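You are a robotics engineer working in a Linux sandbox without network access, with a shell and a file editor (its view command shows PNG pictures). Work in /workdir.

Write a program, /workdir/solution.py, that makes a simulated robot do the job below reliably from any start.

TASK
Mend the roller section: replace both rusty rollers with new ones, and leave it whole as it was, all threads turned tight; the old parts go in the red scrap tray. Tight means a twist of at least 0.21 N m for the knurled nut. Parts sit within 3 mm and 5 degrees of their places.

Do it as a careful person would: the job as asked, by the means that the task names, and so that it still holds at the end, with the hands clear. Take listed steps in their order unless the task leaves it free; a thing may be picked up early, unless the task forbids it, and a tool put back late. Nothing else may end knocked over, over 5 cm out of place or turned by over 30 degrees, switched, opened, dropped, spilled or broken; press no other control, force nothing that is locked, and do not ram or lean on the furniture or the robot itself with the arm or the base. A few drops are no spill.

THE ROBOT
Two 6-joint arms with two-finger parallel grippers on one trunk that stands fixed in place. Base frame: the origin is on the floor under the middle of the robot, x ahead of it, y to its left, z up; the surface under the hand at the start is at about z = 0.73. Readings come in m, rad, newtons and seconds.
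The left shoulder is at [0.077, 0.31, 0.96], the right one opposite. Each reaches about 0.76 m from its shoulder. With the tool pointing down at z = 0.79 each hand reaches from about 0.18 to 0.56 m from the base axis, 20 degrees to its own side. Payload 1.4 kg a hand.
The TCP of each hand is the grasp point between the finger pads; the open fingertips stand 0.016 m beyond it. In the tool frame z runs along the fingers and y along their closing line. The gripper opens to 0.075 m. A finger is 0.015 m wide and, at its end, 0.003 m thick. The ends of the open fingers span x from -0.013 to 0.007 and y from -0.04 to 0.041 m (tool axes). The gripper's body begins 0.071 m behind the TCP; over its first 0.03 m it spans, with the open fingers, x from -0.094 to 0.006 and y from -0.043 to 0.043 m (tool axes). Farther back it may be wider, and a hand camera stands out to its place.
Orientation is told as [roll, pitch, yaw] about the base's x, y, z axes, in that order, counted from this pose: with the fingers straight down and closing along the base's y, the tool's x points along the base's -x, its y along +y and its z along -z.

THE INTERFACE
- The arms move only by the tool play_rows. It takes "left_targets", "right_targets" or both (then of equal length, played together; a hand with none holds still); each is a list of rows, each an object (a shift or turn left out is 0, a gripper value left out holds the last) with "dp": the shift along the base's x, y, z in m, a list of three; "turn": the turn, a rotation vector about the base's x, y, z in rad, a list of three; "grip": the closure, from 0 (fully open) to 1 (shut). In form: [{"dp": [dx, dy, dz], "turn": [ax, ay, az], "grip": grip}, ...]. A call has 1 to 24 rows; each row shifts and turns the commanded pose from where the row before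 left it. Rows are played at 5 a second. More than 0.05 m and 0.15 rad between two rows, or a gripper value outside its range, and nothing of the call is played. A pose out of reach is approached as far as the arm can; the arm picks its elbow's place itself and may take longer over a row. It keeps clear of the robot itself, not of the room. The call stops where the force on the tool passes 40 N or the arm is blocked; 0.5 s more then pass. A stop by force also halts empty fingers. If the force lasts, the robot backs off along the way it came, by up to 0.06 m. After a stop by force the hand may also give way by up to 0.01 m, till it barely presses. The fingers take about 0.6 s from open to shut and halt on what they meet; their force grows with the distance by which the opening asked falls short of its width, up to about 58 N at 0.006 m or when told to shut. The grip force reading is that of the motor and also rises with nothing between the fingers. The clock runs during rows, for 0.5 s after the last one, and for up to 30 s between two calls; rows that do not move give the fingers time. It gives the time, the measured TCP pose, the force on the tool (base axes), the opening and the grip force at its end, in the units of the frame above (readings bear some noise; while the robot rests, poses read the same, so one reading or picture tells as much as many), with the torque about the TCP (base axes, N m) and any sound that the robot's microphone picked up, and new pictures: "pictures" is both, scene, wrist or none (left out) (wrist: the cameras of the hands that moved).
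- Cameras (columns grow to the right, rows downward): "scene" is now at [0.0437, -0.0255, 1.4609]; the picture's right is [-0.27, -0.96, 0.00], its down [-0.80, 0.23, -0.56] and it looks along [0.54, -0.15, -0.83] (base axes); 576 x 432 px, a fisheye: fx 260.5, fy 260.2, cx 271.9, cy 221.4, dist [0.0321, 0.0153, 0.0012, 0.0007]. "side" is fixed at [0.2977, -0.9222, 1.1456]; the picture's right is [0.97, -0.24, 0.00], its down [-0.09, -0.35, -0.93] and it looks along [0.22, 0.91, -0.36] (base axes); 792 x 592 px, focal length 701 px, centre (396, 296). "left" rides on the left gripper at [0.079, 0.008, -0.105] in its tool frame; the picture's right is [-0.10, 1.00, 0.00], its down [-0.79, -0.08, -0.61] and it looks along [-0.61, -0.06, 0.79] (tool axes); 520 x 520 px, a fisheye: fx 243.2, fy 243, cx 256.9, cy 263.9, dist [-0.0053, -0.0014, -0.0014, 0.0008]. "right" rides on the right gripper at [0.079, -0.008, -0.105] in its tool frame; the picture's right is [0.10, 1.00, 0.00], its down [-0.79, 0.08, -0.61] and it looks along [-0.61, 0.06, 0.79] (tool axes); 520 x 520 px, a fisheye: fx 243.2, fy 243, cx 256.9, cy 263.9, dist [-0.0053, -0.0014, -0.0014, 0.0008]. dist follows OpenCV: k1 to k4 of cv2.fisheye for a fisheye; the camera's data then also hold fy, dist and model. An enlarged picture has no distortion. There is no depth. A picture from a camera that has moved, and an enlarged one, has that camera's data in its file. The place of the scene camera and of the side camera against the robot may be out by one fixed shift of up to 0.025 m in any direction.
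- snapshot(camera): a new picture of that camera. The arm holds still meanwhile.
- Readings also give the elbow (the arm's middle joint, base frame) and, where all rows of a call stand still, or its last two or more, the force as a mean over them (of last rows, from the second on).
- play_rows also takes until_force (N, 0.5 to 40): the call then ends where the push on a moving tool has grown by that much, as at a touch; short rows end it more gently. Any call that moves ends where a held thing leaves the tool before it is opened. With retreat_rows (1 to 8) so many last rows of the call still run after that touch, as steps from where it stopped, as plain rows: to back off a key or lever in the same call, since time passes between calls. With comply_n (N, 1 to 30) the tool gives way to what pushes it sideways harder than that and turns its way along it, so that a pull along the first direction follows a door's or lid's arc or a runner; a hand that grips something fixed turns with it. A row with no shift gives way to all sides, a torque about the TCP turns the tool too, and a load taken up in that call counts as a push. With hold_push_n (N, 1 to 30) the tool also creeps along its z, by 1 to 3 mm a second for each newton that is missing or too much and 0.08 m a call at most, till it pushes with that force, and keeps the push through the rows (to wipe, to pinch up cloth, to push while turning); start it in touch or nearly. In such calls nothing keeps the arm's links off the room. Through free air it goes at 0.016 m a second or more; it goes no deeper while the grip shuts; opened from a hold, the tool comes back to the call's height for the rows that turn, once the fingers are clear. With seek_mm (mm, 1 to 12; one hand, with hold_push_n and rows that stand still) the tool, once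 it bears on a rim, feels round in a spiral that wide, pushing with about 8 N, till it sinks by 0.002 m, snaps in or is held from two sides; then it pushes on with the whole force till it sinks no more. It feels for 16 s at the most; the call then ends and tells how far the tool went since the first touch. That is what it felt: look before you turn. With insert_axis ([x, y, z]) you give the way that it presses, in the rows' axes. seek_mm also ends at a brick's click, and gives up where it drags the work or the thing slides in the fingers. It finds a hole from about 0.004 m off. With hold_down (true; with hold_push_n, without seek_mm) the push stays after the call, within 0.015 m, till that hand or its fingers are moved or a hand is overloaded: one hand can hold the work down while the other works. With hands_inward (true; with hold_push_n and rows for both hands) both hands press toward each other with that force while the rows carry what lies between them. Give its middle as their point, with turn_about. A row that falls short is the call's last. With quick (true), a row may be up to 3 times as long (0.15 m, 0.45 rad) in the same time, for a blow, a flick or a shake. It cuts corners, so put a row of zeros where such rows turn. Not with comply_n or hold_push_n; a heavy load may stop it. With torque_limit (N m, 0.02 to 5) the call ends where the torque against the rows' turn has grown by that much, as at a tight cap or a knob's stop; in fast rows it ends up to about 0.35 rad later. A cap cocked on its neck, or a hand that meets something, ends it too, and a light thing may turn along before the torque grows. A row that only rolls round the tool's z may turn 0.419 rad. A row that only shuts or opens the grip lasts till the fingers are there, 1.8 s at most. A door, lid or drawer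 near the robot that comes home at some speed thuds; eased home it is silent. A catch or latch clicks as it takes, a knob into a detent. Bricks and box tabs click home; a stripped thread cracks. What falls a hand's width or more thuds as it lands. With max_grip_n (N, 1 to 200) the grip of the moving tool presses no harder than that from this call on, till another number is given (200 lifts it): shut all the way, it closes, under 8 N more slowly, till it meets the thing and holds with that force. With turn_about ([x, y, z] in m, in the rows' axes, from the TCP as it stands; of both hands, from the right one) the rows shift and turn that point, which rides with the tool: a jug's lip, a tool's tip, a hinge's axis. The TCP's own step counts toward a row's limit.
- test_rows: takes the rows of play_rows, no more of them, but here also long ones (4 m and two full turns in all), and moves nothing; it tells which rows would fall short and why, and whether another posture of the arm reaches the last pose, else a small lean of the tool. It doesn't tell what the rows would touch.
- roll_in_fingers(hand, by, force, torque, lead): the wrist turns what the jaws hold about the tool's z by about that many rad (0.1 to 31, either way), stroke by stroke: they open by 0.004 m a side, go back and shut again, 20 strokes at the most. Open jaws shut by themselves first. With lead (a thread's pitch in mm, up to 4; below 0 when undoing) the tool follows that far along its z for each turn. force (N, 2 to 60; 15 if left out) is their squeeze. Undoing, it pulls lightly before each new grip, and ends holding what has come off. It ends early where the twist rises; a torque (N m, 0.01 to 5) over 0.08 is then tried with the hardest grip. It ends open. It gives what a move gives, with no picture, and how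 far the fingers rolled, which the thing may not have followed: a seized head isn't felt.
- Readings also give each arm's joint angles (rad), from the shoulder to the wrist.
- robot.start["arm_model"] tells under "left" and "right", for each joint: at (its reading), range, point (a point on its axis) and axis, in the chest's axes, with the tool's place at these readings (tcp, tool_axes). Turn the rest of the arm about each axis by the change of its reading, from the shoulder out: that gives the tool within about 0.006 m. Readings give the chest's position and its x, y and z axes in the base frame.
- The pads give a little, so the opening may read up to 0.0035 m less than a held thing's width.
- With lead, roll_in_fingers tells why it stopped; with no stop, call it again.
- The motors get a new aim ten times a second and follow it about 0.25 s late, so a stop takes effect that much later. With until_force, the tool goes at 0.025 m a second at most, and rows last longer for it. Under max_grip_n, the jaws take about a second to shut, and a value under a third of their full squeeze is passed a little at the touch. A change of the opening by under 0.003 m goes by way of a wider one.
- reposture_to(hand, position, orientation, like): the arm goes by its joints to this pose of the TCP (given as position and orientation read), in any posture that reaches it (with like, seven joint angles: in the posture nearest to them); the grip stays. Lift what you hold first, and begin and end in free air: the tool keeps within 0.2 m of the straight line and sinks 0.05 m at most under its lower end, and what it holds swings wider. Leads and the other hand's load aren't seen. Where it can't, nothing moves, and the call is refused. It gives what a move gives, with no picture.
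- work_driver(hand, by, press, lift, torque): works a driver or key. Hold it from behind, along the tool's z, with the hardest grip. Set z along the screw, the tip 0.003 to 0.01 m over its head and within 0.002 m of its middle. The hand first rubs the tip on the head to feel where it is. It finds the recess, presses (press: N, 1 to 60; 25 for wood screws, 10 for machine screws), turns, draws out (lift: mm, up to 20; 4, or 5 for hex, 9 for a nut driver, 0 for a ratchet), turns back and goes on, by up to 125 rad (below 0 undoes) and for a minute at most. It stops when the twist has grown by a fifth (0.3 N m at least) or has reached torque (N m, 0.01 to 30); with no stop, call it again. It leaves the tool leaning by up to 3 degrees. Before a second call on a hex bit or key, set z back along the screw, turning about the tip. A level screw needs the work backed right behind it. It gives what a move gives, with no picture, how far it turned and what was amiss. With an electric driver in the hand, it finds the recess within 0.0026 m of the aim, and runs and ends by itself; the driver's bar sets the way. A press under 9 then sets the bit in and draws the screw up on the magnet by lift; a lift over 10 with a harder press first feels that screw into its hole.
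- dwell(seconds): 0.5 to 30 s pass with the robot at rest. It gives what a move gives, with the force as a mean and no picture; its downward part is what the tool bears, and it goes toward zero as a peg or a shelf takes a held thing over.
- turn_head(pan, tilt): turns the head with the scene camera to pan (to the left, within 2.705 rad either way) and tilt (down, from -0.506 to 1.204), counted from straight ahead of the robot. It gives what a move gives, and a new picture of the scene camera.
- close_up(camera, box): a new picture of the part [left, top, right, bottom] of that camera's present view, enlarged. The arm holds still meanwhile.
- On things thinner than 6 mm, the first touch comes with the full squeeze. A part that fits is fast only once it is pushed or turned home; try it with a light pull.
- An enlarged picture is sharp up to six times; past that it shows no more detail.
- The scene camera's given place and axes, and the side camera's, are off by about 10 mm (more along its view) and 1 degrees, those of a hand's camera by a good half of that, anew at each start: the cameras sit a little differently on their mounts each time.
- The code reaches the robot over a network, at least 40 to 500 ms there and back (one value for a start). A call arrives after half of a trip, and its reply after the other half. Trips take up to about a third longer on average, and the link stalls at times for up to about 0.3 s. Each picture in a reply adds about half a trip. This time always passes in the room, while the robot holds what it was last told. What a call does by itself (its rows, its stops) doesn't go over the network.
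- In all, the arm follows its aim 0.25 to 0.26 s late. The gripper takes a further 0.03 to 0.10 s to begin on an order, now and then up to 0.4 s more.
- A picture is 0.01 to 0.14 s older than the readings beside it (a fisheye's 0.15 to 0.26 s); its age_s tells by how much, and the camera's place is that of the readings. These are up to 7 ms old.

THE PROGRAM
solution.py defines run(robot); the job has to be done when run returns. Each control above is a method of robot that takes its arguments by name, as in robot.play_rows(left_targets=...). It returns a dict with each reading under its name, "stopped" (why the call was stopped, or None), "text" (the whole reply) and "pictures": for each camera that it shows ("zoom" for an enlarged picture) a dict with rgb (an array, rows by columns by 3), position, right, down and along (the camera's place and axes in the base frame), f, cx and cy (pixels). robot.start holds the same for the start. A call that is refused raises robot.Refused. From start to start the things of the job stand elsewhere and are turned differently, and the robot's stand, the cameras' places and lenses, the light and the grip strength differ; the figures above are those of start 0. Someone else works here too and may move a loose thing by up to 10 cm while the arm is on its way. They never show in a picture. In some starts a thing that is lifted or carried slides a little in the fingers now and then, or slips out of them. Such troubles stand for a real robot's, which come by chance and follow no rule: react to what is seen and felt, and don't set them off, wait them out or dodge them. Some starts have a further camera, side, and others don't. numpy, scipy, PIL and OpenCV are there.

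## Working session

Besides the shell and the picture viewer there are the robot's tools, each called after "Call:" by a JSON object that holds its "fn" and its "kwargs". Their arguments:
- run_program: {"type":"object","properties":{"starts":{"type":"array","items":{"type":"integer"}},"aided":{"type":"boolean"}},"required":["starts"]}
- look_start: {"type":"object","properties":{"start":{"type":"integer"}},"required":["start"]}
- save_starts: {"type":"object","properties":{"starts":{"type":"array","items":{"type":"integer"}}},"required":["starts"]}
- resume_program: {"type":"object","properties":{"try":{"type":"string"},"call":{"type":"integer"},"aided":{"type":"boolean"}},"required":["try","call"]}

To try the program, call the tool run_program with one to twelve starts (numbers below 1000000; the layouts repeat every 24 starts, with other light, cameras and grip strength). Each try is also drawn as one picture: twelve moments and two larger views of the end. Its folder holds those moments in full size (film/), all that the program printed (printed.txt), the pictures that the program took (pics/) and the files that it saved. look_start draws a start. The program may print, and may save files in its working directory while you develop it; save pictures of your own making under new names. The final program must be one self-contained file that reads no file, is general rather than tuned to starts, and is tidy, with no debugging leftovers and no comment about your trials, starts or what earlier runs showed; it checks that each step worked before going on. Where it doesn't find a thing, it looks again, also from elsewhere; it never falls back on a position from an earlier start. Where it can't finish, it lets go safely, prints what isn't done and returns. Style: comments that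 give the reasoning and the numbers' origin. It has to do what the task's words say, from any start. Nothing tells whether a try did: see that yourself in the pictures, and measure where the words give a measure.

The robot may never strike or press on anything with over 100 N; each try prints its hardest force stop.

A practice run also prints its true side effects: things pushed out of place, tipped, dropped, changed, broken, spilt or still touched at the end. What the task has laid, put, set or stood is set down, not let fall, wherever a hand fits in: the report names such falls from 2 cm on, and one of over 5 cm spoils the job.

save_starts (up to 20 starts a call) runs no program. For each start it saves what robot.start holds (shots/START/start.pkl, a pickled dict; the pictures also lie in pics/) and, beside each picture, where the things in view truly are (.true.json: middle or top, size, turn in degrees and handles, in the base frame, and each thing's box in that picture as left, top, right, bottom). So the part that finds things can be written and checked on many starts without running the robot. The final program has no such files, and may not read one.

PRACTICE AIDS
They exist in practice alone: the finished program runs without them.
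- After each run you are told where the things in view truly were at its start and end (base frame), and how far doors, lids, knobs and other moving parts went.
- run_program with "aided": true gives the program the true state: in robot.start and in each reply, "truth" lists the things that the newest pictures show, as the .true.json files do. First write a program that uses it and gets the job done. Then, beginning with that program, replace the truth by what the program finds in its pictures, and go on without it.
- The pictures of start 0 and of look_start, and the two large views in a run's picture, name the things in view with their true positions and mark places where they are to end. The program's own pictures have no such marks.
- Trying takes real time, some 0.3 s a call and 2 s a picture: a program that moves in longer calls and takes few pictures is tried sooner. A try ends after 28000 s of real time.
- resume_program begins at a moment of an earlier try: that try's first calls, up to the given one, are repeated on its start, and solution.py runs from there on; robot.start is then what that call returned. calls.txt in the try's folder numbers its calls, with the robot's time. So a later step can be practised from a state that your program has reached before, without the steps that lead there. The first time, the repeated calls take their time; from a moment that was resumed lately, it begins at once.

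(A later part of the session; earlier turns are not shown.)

```bash
cd /workdir; cat src/p25_find.py; cat dev/x_tail.py; cat dev/s.sh dev/f.sh
```

```text
@functools.lru_cache(6)
def colour_classes(view):
    """For each stuff, how much each pixel looks like it (0 to 1). Colours are taken against the green mat's,
    which cancels the camera's cast and exposure; the bounds are the ranges that the stuffs then cover."""
    log = np.log(view.rgb + 8)
    image = np.dstack([log[..., 0] - log[..., 1], log[..., 2] - log[..., 1], log.mean(-1)])
    # The mat is the greenest of the greenish colours that cover much of the table in front of the robot.
    zone = np.mgrid[0.15:0.8:0.008, -0.7:0.8:0.008, TABLE_Z:1].reshape(3, -1).T
    pixels = view.project(zone)
    seen = view.sample(pixels[None], image)[0][view.shows(pixels) & ((zone - view.T[:3, 3]) @ view.T[:3, 2] > 0)]
    seen = np.vstack([seen[seen[:, 2] > 4.2], (-0.23, -0.03, 4.9)])
    counts, reds, blues = np.histogram2d(*seen.T[:2], (25, 20), ((-0.54, -0.04), (-0.24, 0.16)))
    counts = cv2.blur(counts, (3, 3))
    peaks = np.argwhere((counts == cv2.dilate(counts, np.ones((5, 5)))) & (counts >= 0.2 * counts.max()))
    i, j = min(peaks, key=sum)
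    mat = seen[np.abs(seen[:, :2] - (reds[i] + 0.01, blues[j] + 0.01)).max(1) < 0.05]
    red, blue, light = np.moveaxis(image - np.median(mat, 0).astype(np.float32), -1, 0)

    def within(a, low, high):
        return np.clip(0.5 + np.minimum(a - low, high - a) / 0.05, 0, 1)

    # In strong light the top of a bar is burnt out to white.
    burnt = (view.rgb[..., :2] > np.maximum(0.97 * view.rgb[..., :2].max((0, 1)), 225)).all(-1)
    return {TABLE: within(red, -0.09, 0.09) * within(blue, -0.09, 0.08),
            YELLOW: np.maximum(within(red, 0.14, 0.47) * within(blue, -9, -0.13), np.float32(0.8) * burnt),
            RUST: within(red, 0.46, 0.8) * within(blue, -0.5, -0.06),
            BLUE: within(red, -9, 0.05) * within(blue, 0.22, 9),
            STEEL: within(red, 0.08, 0.42) * within(blue, -0.15, 0.2) * within(light + 4 * (0.1 - blue), -0.25, 9),
            DARK: within(red, 0.05, 0.34) * within(red + blue, 0.21, 0.65) * within(light, -9, -0.04),
            RED: within(red - 2 * np.clip(-blue, -0.1, 0.1), 0.72, 9) * within(blue, -0.3, 0.3)}


class TopView:
    """A square of the level z as the views show it, later views over earlier ones. Each stuff's map runs from -1
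    (not that) to 1, and is 0 where the level is out of sight, behind one of the `known` bodies, or over one
    that may look the same."""

    def __init__(self, views, z, centre, half, known=()):
        self.cell, self.z = max(0.002, half / 160), z
        steps = np.arange(-half, half, self.cell)
        self.points = np.stack(np.broadcast_arrays(centre[0] + steps, centre[1] + steps[:, None], z), -1)
        self.maps = {}
        for view in views:
            pixels = view.project(self.points)
            seen = view.shows(pixels) & ((self.points - view.T[:3, 3]) @ view.T[:3, 2] > 0.01)
            for stuff, image in colour_classes(view).items():
                self.maps[stuff] = np.where(seen, 2 * view.sample(pixels, image) - 1, self.maps.get(stuff, 0))
        eye = views[0].T[:3, 3]
        depth, shown, _ = (a.reshape(self.points.shape[:2])
                           for a in cast(eye, unit(self.points.reshape(-1, 3) - eye), known))
        for stuff, image in self.maps.items():
            hidden = (depth < np.linalg.norm(self.points - eye, axis=-1)) | (np.isin(shown, (stuff, MIRROR)) & (depth < 9))
            self.maps[stuff] = np.float32(image * (cv2.dilate(np.uint8(hidden), np.ones((3, 3))) == 0))

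    def matches(self, pattern, turns, count):
        """The best few places for a pattern of (stuff, weight, xs, ys) rectangles, as (score, pose)."""
        size = int(max(np.hypot(np.abs(xs).max(), np.abs(ys).max()) for _, _, xs, ys in pattern) / self.cell) + 2
        gx, gy = np.meshgrid(*[np.arange(-size, size + 1) * self.cell] * 2)
        scores = []
        for yaw in turns:
            x, y = gx * np.cos(yaw) + gy * np.sin(yaw), gy * np.cos(yaw) - gx * np.sin(yaw)
            kernels = {}
            for stuff, weight, xs, ys in pattern:
                inside = (x >= min(xs)) & (x <= max(xs)) & (y >= min(ys)) & (y <= max(ys))
                kernels[stuff] = kernels.get(stuff, 0) + weight * inside / max(inside.sum(), 1)
            scores.append(sum(cv2.filter2D(self.maps[stuff], -1, kernel, borderType=cv2.BORDER_CONSTANT)
                              for stuff, kernel in kernels.items()))
        score, best = np.max(scores, 0), np.argmax(scores, 0)
        found = []
        for _ in range(count):
            i = np.unravel_index(score.argmax(), score.shape)
            T = pose(self.points[i], rot(Z * turns[best[i]]))
            found.append((score[i], T))
            score[np.all(np.abs(apply(inv(T), self.points)[..., :2]) < (0.6 * size * self.cell, 0.03), -1)] = -9
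        return found


def patch(stuff, x, y, gap):
    """A rectangle of one stuff with half sizes x and y, and other stuff around it from `gap` on."""
    return [(stuff, 0.5, (-x, x), (-y, y))] + [
        part for s in (-1, 1) for part in ((stuff, -0.18, (-x, x), (s * (y + gap), s * (y + gap + 0.012))),
                                           (stuff, -0.07, (s * (x + gap), s * (x + gap + 0.02)), (-y, y)))]


HALF_TURN = np.radians(np.arange(0, 180, 4))
FRAME_PATTERN = [(RUST, 0.3, (-0.07, 0.07), (-0.125, 0.125))] + [
    part for u in (-RAIL_U, RAIL_U) for part in ((YELLOW, 0.5, (u - 0.008, u + 0.008), (-0.16, 0.16)),
                                                 (YELLOW, -0.1, (u - 0.01, u + 0.01), (0.165, 0.2)),
                                                 (YELLOW, -0.1, (u - 0.01, u + 0.01), (-0.2, -0.165)))]
LEAFLET_PATTERN = [(TABLE, -0.4, (0, 0.03), (-0.21, 0.21)), (TABLE, 0.3, (-0.025, 0), (-0.21, 0.21)),
                   (TABLE, 0.15, (0, 0.03), (0.22, 0.26)), (TABLE, 0.15, (0, 0.03), (-0.26, -0.22))]


class Kind:
    """A sort of thing: its solids, its origin's height when it lies on the table, the level and pattern by which
    a top view shows it, how far (m, degrees; in its own axes) it may be from such a match, and how it is held or
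    by how much its `bed` raises what lies in it."""

    def __init__(self, name, solids, rest, level, pattern, doubt, grip=None, turns=HALF_TURN, bed=0.0):
        self.name, self.solids, self.rest, self.level = name, solids, rest, level
        self.pattern, self.doubt, self.grip, self.turns, self.bed = pattern, doubt, grip, turns, bed


ON_STUD = (0.0006, 0.0006, 0.003), (0.5, 0.5, 0)
ASLANT = (0.008, 0.005, 0.008), (0, 5, 3)
ROLLER_DOUBT = (0.007, 0.004, 0.005), (0, 3, 3)
NEW_ROLLER_PATTERN = patch(STEEL, 0.076, 0.015, 0.009) + [(BLUE, -0.4, (-0.06, 0.06), (-0.015, 0.015))] + [
    (BLUE, 0.2, (s * 0.072, s * 0.098), (-0.018, 0.018)) for s in (-1, 1)]
NUT = Kind("nut", nut_solids(), KNOB_Z, 0.016, patch(DARK, 0.011, 0.011, 0.013),
           ((0.004, 0.004, 0.002), (1, 1, 0)), NUT_GRIP, [0.0])
BAR = Kind("bar", bar_solids(), BAR_HEIGHT / 2, 0.014, patch(YELLOW, 0.158, 0.008, 0.012),
           ((0.007, 0.004, 0.002), (0.5, 0.5, 2)), BAR_GRIP)
OLD_ROLLER = Kind("rusty roller", roller_solids(True), 0.02, 0.024, patch(RUST, 0.078, 0.018, 0.006), ROLLER_DOUBT,
                  ROLLER_GRIP)
NEW_ROLLER = Kind("new roller", roller_solids(False), 0.02, 0.026, NEW_ROLLER_PATTERN, ROLLER_DOUBT, ROLLER_GRIP)
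TRAY = Kind("scrap tray", tray_solids(), 0, 0.025, patch(RED, 0.123, 0.078, 0.012),
            ((0.008, 0.008, 0.0005), (0.3, 0.3, 3)), bed=0.003)
CRADLE = Kind("cradle", cradle_solids(), 0, 0.014, patch(DARK, 0.07, 0.075, 0.008),
              ((0.007, 0.007, 0.002), (0.5, 0.5, 4)), bed=0.008)


class Thing(Body):
    """A loose thing. It is `seated` while it is a part of the section, and `lost` while its place is unknown;
    a part's `home` is its pose in the whole section."""

    def __init__(self, kind, T, seated=False, lost=False):
        super().__init__(kind.solids, T)
        self.kind, self.seated, self.lost, self.home = kind, seated, lost, None


def showing(view, thing, others):
    """Of 400 places within a thing's bounds, the pixels at which the view should show its main stuff."""
    points = apply(thing.T, thing.low + np.random.default_rng(0).random((400, 3)) * (thing.high - thing.low))
    pixels = view.project(points)
    _, stuff, owner = cast(view.T[:3, 3], unit(points - view.T[:3, 3]), [thing, *others])
    return pixels[(owner == 0) & (stuff == thing.solids[0].stuff) & view.shows(pixels)]


def colour_share(view, thing, others):
    """The share of what the view should show of a thing that has its main colour; 0 if it shows too little."""
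    pixels = showing(view, thing, others)
    return view.sample(pixels[None], colour_classes(view)[thing.solids[0].stuff]).mean() if len(pixels) > 25 else 0.0


def refine(view, thing, others, doubt=None):
    """The thing's pose fitted to the view near where it is believed to be, and the share of its edges found
    there, which is 0 if it isn't there. The usual prior also allows for some error in the camera's place."""
    root = spread(*doubt, thing.T) if doubt else np.hstack([spread(*thing.kind.doubt, thing.T),
                                                            spread((0.003, 0.003, 0.0005), 0)[:, :3]])
    motion, share, _ = fit(view, [thing], others, thing.T[:3, 3], root)
    T = motion @ thing.T
    # Gleam can spoil a thing's colour and a like background its edges, so either may make up for the other.
    return T, share if share > 0.35 and share + 0.7 * colour_share(view, thing.at(T), others) > 0.8 else 0.0


def rest_height(kind, T, beneath):
    """The height of a loose thing at the place T, where it may lie in one of the things `beneath`."""
    beds = [b.kind.bed for b in beneath if np.all(np.abs(apply(inv(b.T), T[:3, 3])[:2]) < b.high[:2] - 0.01)]
    return TABLE_Z + kind.rest + max(beds, default=0) * (kind.grip is not None)


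def can_lie(kind, T, known, beneath):
    """Whether a part could rest so: its axis passes through nothing thicker than a stud, and something is close
    under each of its halves."""
    if kind.grip is None:
        return True
    spine, balls = np.outer(np.linspace(-1, 1, 80), (kind.grip.span, 0, 0, 0)), kind.grip.balls
    sunk = (pose(-0.008 * Z) @ T)[None]
    return clearance(T[None], spine, known)[0] > -0.0045 and all(
        clearance(sunk, balls[side * balls[:, 0] >= 0], [ROOM, *known, *beneath])[0] < 0 for side in (-1, 1))


def candidates(views, kind, lift, known, beneath, centre, half, mat):
    """Where the views show the colours of a thing that lies `lift` above the mat, as (score, pose, the best view)."""
    top = TopView(views, TABLE_Z + kind.level + lift, centre, half, known)
    for score, T in top.matches(kind.pattern, kind.turns, 4):
        seeing = [view for view in views if view.shows(view.project(T[:3, 3]), 5)]
        T[2, 3] = rest_height(kind, T, beneath) + lift
        if score < 0.2 or not seeing or not mat.holds(T[:3, 3]):
            continue
        if any(body.solids is kind.solids and np.linalg.norm(body.T[:2, 3] - T[:2, 3]) < 0.02 for body in known):
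            continue
        if lift and clearance(T[None], kind.grip.balls, known + beneath)[0] > 0.015:
            continue
        view = max(seeing, key=lambda v: v.f[0] * v.shows(v.project(apply(T, kind.solids[0].corners))).mean())
        # What bears a long thing also hides where its ends are.
        for slide in (0, -0.035, 0.035) if lift and kind is not NUT else (0,):
            yield score, T @ pose(slide * X), view


def hunt(views, kind, known, beneath, centre, half, mat):
    """Where the views show a thing of this kind on the mat around a place, apart from the `known` bodies and
    maybe on those `beneath`, and the share of its edges found; None unless a candidate's edges bear it out or
    its colours are beyond doubt. A part that has slipped may also lie aslant on the rails or on the rollers."""
    best = 0.92, None, 0.0
    for lift in (0, 0.033, 0.06) if kind.grip else (0,):
        for score, T, view in candidates(views, kind, lift, known, beneath, centre, half, mat):
            fitted, share = refine(view, Thing(kind, T), known + beneath, ASLANT if lift else None)
            if share and lift:
                fitted, share = refine(view, Thing(kind, fitted), known + beneath, ASLANT)
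            if share:
                # The distance is the least sure part of a fit, and nothing sinks into what it lies on.
                ray = fitted[:3, 3] - view.T[:3, 3]
                T = pose(ray * max(0, T[2, 3] - lift - fitted[2, 3]) / ray[2]) @ fitted
            if score + share > best[0] and (share > 0.6 or not lift) and can_lie(kind, T, known, beneath):
                best = score + share, T, share
        if best[2] > 0.7:
            break
    return best[1:]


class Mat:
    """The green mat that the work lies on: its outline, and how far each place on it is from unknown things."""

    def __init__(self, views, centre, half):
        self.views, self.centre, self.half = views, centre, half
        top = TopView(views, TABLE_Z, centre, half)
        self.cell, self.points = top.cell, top.points
        green = cv2.morphologyEx((top.maps[TABLE] > 0).astype(np.uint8), cv2.MORPH_OPEN, np.ones((3, 3)))
        _, labels, stats, _ = cv2.connectedComponentsWithStats(green)
        # The things on the mat may cut it into pieces, so all but the crumbs count.
        areas = stats[1:, cv2.CC_STAT_AREA]
        pieces = 1 + np.flatnonzero(areas > 0.04 * areas.max()) if len(areas) else [0]
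        self.hull = ConvexHull(self.points[np.isin(labels, pieces)][:, :2]).equations
        self.survey([])

    def holds(self, points):
        return (points[..., :2] @ self.hull[:, :2].T + self.hull[:, 2]).max(-1) < 0

    def survey(self, known):
        """What `known` bodies hide counts as free, since they are kept clear of by their own shapes."""
        seen = TopView(self.views, TABLE_Z, self.centre, self.half, known).maps[TABLE]
        free = cv2.morphologyEx((seen >= 0).astype(np.uint8), cv2.MORPH_CLOSE, np.ones((4, 4))) * self.holds(self.points)
        self.space = cv2.distanceTransform(free.astype(np.uint8), cv2.DIST_L2, 5) * self.cell

    def room(self, points):
        cells = np.round((points[..., :2] - self.points[0, 0, :2]) / self.cell).astype(int).clip(0, len(self.space) - 1)
        return self.space[cells[..., 1], cells[..., 0]]


OUT=open('out.txt','w'); CALLS=open('calls.pkl','wb'); STATES=open('states.pkl','wb')
class S: shares=[]; n=0; t=0; job=None; truth=[]; F=None; tag=''; cpu=time.process_time(); last={}
def P(*a): print('[%d %.0f]'%(S.n,S.t),*a,file=OUT); OUT.flush()
class Spy:
    def __init__(s,r): s._r=r; s.start=r.start; s.Refused=r.Refused
    def __getattr__(s,name):
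        def f(**k):
            r=getattr(s._r,name)(**k); S.n+=1; S.t=r.get('time',S.t)
            if r.get('truth'): S.truth=r['truth']
            if 'left_position' in r: S.last=r
            pickle.dump(dict(n=S.n,name=name,tag=S.tag,args=k,r={a:b for a,b in r.items() if a!='pictures'},pics={c:{a:(b if a!='rgb' else cv2.imencode('.png',b)[1]) for a,b in p.items()} for c,p in r.get('pictures',{}).items()}),CALLS); CALLS.flush()
            odd=[a for a in r if a not in s.start and 'allow a turn' not in a and 'of its own' not in a and a not in ('taken','stops so far') and a not in('stopped','truth','pictures','text') and 'mean' not in a]
            if r.get('stopped') or odd: P('   !',(r.get('stopped') or '')[:130],[(a,r[a]) for a in odd])
            return r
        return f
def state(what,**k): pickle.dump(dict(n=S.n,what=what,job=dumps(S.job),**k),STATES); STATES.flush()
TN={'nut':'knurled nut','bar':'guide bar','rusty roller':'rusty roller','new roller':'steel roller','scrap tray':'red scrap tray','cradle':'roller cradle'}
def inF(T):
    A=inv(S.job.frame.T)@T; return np.r_[A[:3,3]*1e3,np.degrees(wrap(heading(A[:3,0]),np.pi)),np.degrees(np.arcsin(A[2,0]))].round(1)
def terr(thing):
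    if S.F is None:
        b=[t for t in S.truth if t['name']=='guide bar']
        if len(b)==2 and all(t.seated for t in S.job.all_of(BAR)):
            c=np.mean([t['centre'] for t in b],0); F=pose((c[0],c[1],0.73),rot(Z*np.radians(b[0]['yaw']+90)))
            S.F=F if F[:3,0]@S.job.frame.T[:3,0]>0 else F@turned(Z*np.pi)
        if S.F is None: return ''
    T=S.F@inv(S.job.frame.T)@thing.T
    c=[t for t in S.truth if t['name']==TN[thing.kind.name] and 'centre' in t]
    if not c: return ''
    t=min(c,key=lambda t:np.linalg.norm(T[:3,3]-t['centre']))
    return 'err %s yaw %.1f tilt(true) %.1f'%(((T[:3,3]-t['centre'])@S.F[:3,:3]*1e3).round(1),np.degrees(wrap(heading(T[:3,0])-np.radians(t['yaw']+90),np.pi)) if thing.kind is not NUT else 0,t.get('tilt',0))
def hook(cls,name):
    def deco(g):
        f=getattr(cls,name); h=lambda *a,**k:g(f,*a,**k); h.__name__=name; setattr(cls,name,h)
    return deco
_fit=fit
def fit(*a,**k):
    r=_fit(*a,**k); S.share=r[1]; S.shares.append(r[1]); return r
@hook(Bench,'look')
def _(f,s,arm,*a,**k):
    state('look',arm=arm.name); T=arm.tool; v=f(s,arm,*a,**k)
    P('  look',arm.name[0],'placed %.2f'%S.share if v.placed else 'unplaced %.2f'%S.share,mm(between(T,arm.tool)).round(1)); return v
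@hook(Bench,'locate')
def _(f,s,view,t):
    T=t.T; S.shares=[]; r=f(s,view,t); P('  locate',t.kind.name,'/'.join('%.0f'%(100*x) for x in S.shares),inF(t.T),'moved',mm(between(T,t.T)).round(1),terr(t)); state('located',arm=s.out[0].name); return r
@hook(Bench,'changes')
def _(f,s,*a):
    b=[t.T for t in s.things]; r=f(s,*a)
    for T,t in zip(b,s.things):
        if T is not t.T: P('  CHANGE',t.kind.name,inF(T),'->',inF(t.T),terr(t))
    return r
@hook(Bench,'check_grasp')
def _(f,s,arm,*a,**k):
    g=arm.grasp; S.shares=[]; r=f(s,arm,*a,**k); P('  grasp',arm.held.kind.name,'/'.join('%.0f'%(100*x) for x in S.shares[2:]),'w %.1f'%(arm.width*1e3),inF(arm.held.T),'slid',mm(between(g,arm.grasp)).round(1),terr(arm.held)); state('grasp',arm=arm.name); return r
@hook(Bench,'survey')
def _(f,s):
    f(s); P(' frame',s.frame.T[:3,3]*1e3,np.degrees(heading(s.frame.T[:3,0])).round(1),'leaflet',[inF(b.T) for b in s.fixtures[2:]])
    for t in s.things:
        if not t.seated: P('  ',t.kind.name,'LOST' if t.lost else inF(t.T),terr(t))
@hook(Bench,'search')
def _(f,s,t):
    if t.lost: P(' SEARCH',t.kind.name); f(s,t); P(' found',inF(t.T),terr(t))
@hook(Job,'plan')
def _(f,s,thing,goals,costs):
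    r=f(s,thing,goals,costs); H=inv(thing.T)@r[1]
    P(' plan %s[%s off%.0f p%.0f t%.0f%s]'%(thing.kind.name,r[0].name[0],H[0,3]*1e3,np.degrees(np.arcsin(r[1][:3,2]@thing.T[:3,0])),np.degrees(np.arcsin(r[1][2,1])),'' if r[2] is goals else ' VIA')); return r
@hook(Job,'reach')
def _(f,s,arm,thing,T):
    b=thing.T; r=f(s,arm,thing,T)
    P(' reach',r,mm(between(thing.T@inv(b)@T,arm.tool)).round(1) if r else ''); return r
@hook(Job,'lower')
def _(f,s,arm,*a,**k):
    t=arm.held; r='failed'
    try: r=f(s,arm,*a,**k); return r
    finally: P(' lower',r,inF(t.T),'F',arm.reply[arm.name+'_contact_force'])
@hook(Job,'wrench')
def _(f,s,*a):
    w=f(s,*a); P(' turn[%s lean%.0f win%.0f]'%(w.arm.name[0],np.degrees(np.arccos(-w.grasp[2,2])),np.degrees(w.last-w.first))); return w
@hook(Wrench,'stroke')
def _(f,s,*a,**k):
    r=f(s,*a,**k); n=s.arm.name; rp=s.arm.reply
    P('  stroke','%.2f'%s.turns,'w %.1f'%(s.arm.width*1e3),'G',rp[n+'_gripper_force'],'Tz',rp[n+'_torque'][2],'F',rp[n+'_contact_force'],'at',(((s.arm.tool@inv(s.grasp))[:3,3]-s.nut.home[:3,3])*1e3).round(1)); return r
@hook(Setback,'__init__')
def _(f,s,*a):
    if 'torque' not in a[0]: P('SETBACK',a[0][:90])
    return f(s,*a)
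@hook(Wrench,'comes_off')
def _(f,s):
    z=s.arm.tool[2,3]; g=s.arm.glide; zs=[]
    def spy(*a,**k): g(*a,**k); zs.append((round((s.arm.tool[2,3]-z)*1e3,1),s.arm.reply[s.arm.name+'_contact_force'][2]))
    s.arm.glide=spy
    try: r=f(s)
    finally: del s.arm.glide
    P('  pull',r,*['%.1f mm %.0f N;'%q for q in zs]); return r
def run(robot):
    r=Spy(robot); first=0; S.truth=robot.start.get('truth',[])
    cfg=json.load(open('/workdir/dev/cfg.json'))
    if robot.start.get('time',1)==0 and 'arm_model' in robot.start and not cfg.get('resume') and not cfg.get('state'): job=Job(r)
    elif cfg.get('state'):
        run_,n,what=cfg['state']; job=loads([s for s in stream(f'/workdir/runs/{run_}/states.pkl') if s['n']==n and s['what']==what][-1]['job'],r); S.n=n; first=99
        S.F=[c for c in stream(f'/workdir/runs/{run_}/check.pkl')][-1]['F']; job.mat=loads(open(f'/workdir/runs/{run_}/mat.pkl','rb').read())
        for a in job.arms:
            if not hasattr(a,'sent'):
                a.sent=a.chain.forward(a.chain.at)[0]; a.lead=np.array([-1,1])[:,None]*np.array([0.0055,0.022,0.013,0.014,0.014,0.01])
                for c in stream(f'/workdir/runs/{run_}/calls.pkl'):
                    if c['n']<=n and c['name']=='play_rows':
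                        for x in c['args'].get(a.name+'_targets',[]): a.sent=moved(a.sent,np.r_[x['dp'],x['turn']].round(4))
    else:
        run_,first=cfg['resume']; c=[c for c in stream(f'/workdir/runs/{run_}/check.pkl') if c['step']==first][0]
        job=loads(c['job'],r); S.n,S.t,S.F=c['n'],c['t'],c['F']
        if job.mat is None and first>0: job.mat=loads(open(f'/workdir/runs/{run_}/mat.pkl','rb').read())
    S.job=job; CK=open('check.pkl','wb')
    try:
        for i,(task,*step) in enumerate(job.steps()):
            if i<first: continue
            if i>=cfg.get('until',99): break
            if job.mat and not os.path.exists('mat.pkl'):
                v,job.mat.views=job.mat.views,None; open('mat.pkl','wb').write(dumps(job.mat,False)); job.mat.views=v
            pickle.dump(dict(step=i,n=S.n,t=S.t,F=S.F,job=dumps(job)),CK); CK.flush()
            S.tag=task; P('STEP',i,step[0].__name__,*[a.kind.name for a in step[1:] if isinstance(a,Thing)],'cpu %.0f'%(time.process_time()-S.cpu))
            job.attempt(*step)
        if 'extra' in _G: extra(job)
        P('DONE')
    except GiveUp as e: P('GIVEUP',task,e); print('GIVEUP',task,e); job.abandon()
    except Exception: P(traceback.format_exc()); print('EXC')
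def DAB(arm,thing,aim,drift,landed,height,ledge):
    k=(1e3,1e3,57.3); P('   dab %.0f'%(ledge*1e3),'aim',(aim*k).round(1),'drift',(drift*k).round(1),'at',(landed*k).round(1),'h %.1f'%(height*1e3),'tilt %.1f'%np.degrees(thing.T[2,0]),'F',arm.reply[arm.name+'_contact_force'])
@hook(Job,'jiggle')
def _(f,s,arm,T):
    P(' JIGGLE from',inF(arm.held.T)); g=arm.glide; ys=[]
    def spy(*a,**k): g(*a,**k); ys.append(mm(between(T,arm.tool))[[0,2]].round(0).tolist())
    arm.glide=spy
    try: f(s,arm,T)
    finally: del arm.glide
    P('  ',*ys)
#!/bin/bash
# setbacks of a batch
for r in /workdir/runs/$1_*; do echo "== ${r##*start}: $(awk '/STEP/{s=$4} /SETBACK|CHANGE|GIVEUP|Traceback/{n=substr($1,2); $1="";$2=""; t=substr($0,3,70); sub(/SETBACK (the )?/,"",t); if($3=="CHANGE")t="CHANGE "$4; t=substr(t,1,42); if(t==l)printf "+"; else printf " | s%s@%s %s",s,n,t; l=t}' $r/out.txt)"; done
f () 
{ 
    awk -v a="STEP $2 " -v b="STEP $(($2+1)) " 'index($0,a){p=1} index($0,b){p=0} p' runs/$1/out.txt | grep -v -e 'look . placed' | sed -e 's/drift/d/' -e 's/tilt(true)/t/' -e 's/  */ /g' -e 's/\[ /[/g' -e 's/^\[\([0-9]*\) [0-9]*\]/\1/' | cut -c1-${W:-125}
}
```

```bash
cd /workdir; cp -r src dev/src_028; cat dev/t_barseat.py; grep -n "def clearance" -A22 src/p10_geom.py; grep -n "def spread" -A10 src/*.py; grep -n "squeeze\|SQUEEZE" src/*.py | grep -v p60; cat src/p00_head.py; cat dev/ed.py
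```

```text
exec(open('/workdir/dev/dw.py').read())
import os
CF='/workdir/dev/barseat.pkl'
if not os.path.exists(CF):
    cases=[]
    for d in sorted(glob.glob('/workdir/runs/02[5678]_*')):
        run=os.path.basename(d); C=None
        for s in states(run):
            if s['what']!='located': continue
            try: job=loads(s['job'])
            except Exception as e: break
            C=C or calls(run); c=C[s['n']]; F=list(stream(d+'/check.pkl'))[-1]['F']
            for i in (4,5):
                b=job.things[i]
                if not b.seated and not b.lost and np.linalg.norm(b.T[:3,3]-b.home[:3,3])<0.03 and F is not None:
                    H=F@BAR_SEATS[i-4]; tr=[t for t in c['r'].get('truth',[]) if t['name']=='guide bar' and np.linalg.norm(t['centre']-H[:3,3])<0.03]
                    if tr: cases.append((run,s['n'],i,s['job'],s['arm'],{'pics':c['pics']},(tr[0]['centre'][2]-H[2,3])*1e3,tr[0].get('tilt')))
    pickle.dump(cases,open(CF,'wb'))
cases=pickle.load(open(CF,'rb')); print(len(cases))
bad=0
for run,n,i,jb,an,c,tz,tt in cases:
    job=loads(jb); arm=[a for a in job.arms if a.name==an][0]; v=getview(c); arm.place(v); b=job.things[i]; job.out=[arm]
    old=(b.T[2,3]-b.home[2,3])*1e3; om=misfit(b); o=[]
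    for h in (0,0.01):
        T,sh=refine(v,Thing(BAR,raised(b.home,h)),job.others(b),((0.0007,0.0007,0.002),(1,1,0.5))); t=Thing(BAR,T); t.home=b.home
        o.append((sh,(T[2,3]-b.home[2,3])*1e3,misfit(t)))
    best=max(o)
    if tz>1 or om>0.7 or best[2]>0.7 or best[0]<0.6: print(run[1:].replace('_start','_'),n,'true %.0f t%s'%(tz,tt),'old %.1f m%.2f'%(old,om),' '.join('[%.2f %.1f m%.2f]'%x for x in o))
226:def clearance(poses, balls, bodies, horizon=0.03):
227-    """For each pose, the least gap between the balls (x, y, z, radius) that it carries and the bodies."""
228-    points = (np.einsum("nij,bj->nbi", poses[:, :3, :3], balls[:, :3]) + poses[:, None, :3, 3]).reshape(-1, 3)
229-    radii = np.tile(balls[:, 3], len(poses))
230-    gaps = np.full(len(points), horizon)
231-    for body in bodies:
232-        local = apply(inv(body.T), points)
233-        near = np.flatnonzero(np.maximum(body.low - local, local - body.high).max(1) < radii + horizon)
234-        for solid in body.solids if len(near) else ():
235-            gaps[near] = np.minimum(gaps[near], solid.distance(local[near]) - radii[near])
236-    return gaps.reshape(len(poses), len(balls)).min(1)
src/p20_fit.py:181:def spread(shift, turn, T=np.eye(4)):
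src/p20_fit.py-182-    """The root of a prior with these standard deviations along and about the axes of T (m, degrees)."""
src/p20_fit.py-183-    sizes = np.r_[np.broadcast_to(shift, 3), np.radians(np.broadcast_to(turn, 3))]
src/p20_fit.py-184-    return np.kron(np.eye(2), T[:3, :3]) * sizes
src/p15_parts.py:70:FULL_SQUEEZE = 200
src/p40_arm.py:134:        self.squeeze = FULL_SQUEEZE
src/p40_arm.py:193:            self.read(self.robot.play_rows(**targets, quick=quick, max_grip_n=self.squeeze))
src/p40_arm.py:274:    def press(self, squeeze):
src/p40_arm.py:276:        self.squeeze = squeeze
src/p40_arm.py:277:        self.set_width(0.0, 2 if squeeze == FULL_SQUEEZE else 9)
"""Mends the roller section: nuts off, guide bars off, the rusty rollers into the scrap tray, new ones in, bars back,
nuts tight.

The arms are soft and their readings are millimetres and degrees off, so the section's fixed frame serves as the
yardstick: each picture from a hand is matched to models of the parts, which corrects both the arm's calibration and
the parts' places. The last millimetre is found by touch. Lengths are in m, angles in rad unless said otherwise.
"""
def ed(p,*pairs):
    p='/workdir/'+p; s=open(p).read()
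    for a,b in zip(pairs[::2],pairs[1::2]):
        if isinstance(a,tuple):
            i=s.index(a[0]); j=s.index(a[1],i) if a[1] else len(s); s=s[:i]+b+s[j:]
        else:
            assert s.count(a)==1,(p,s.count(a),a[:60]); s=s.replace(a,b)
    open(p,'w').write(s)
```

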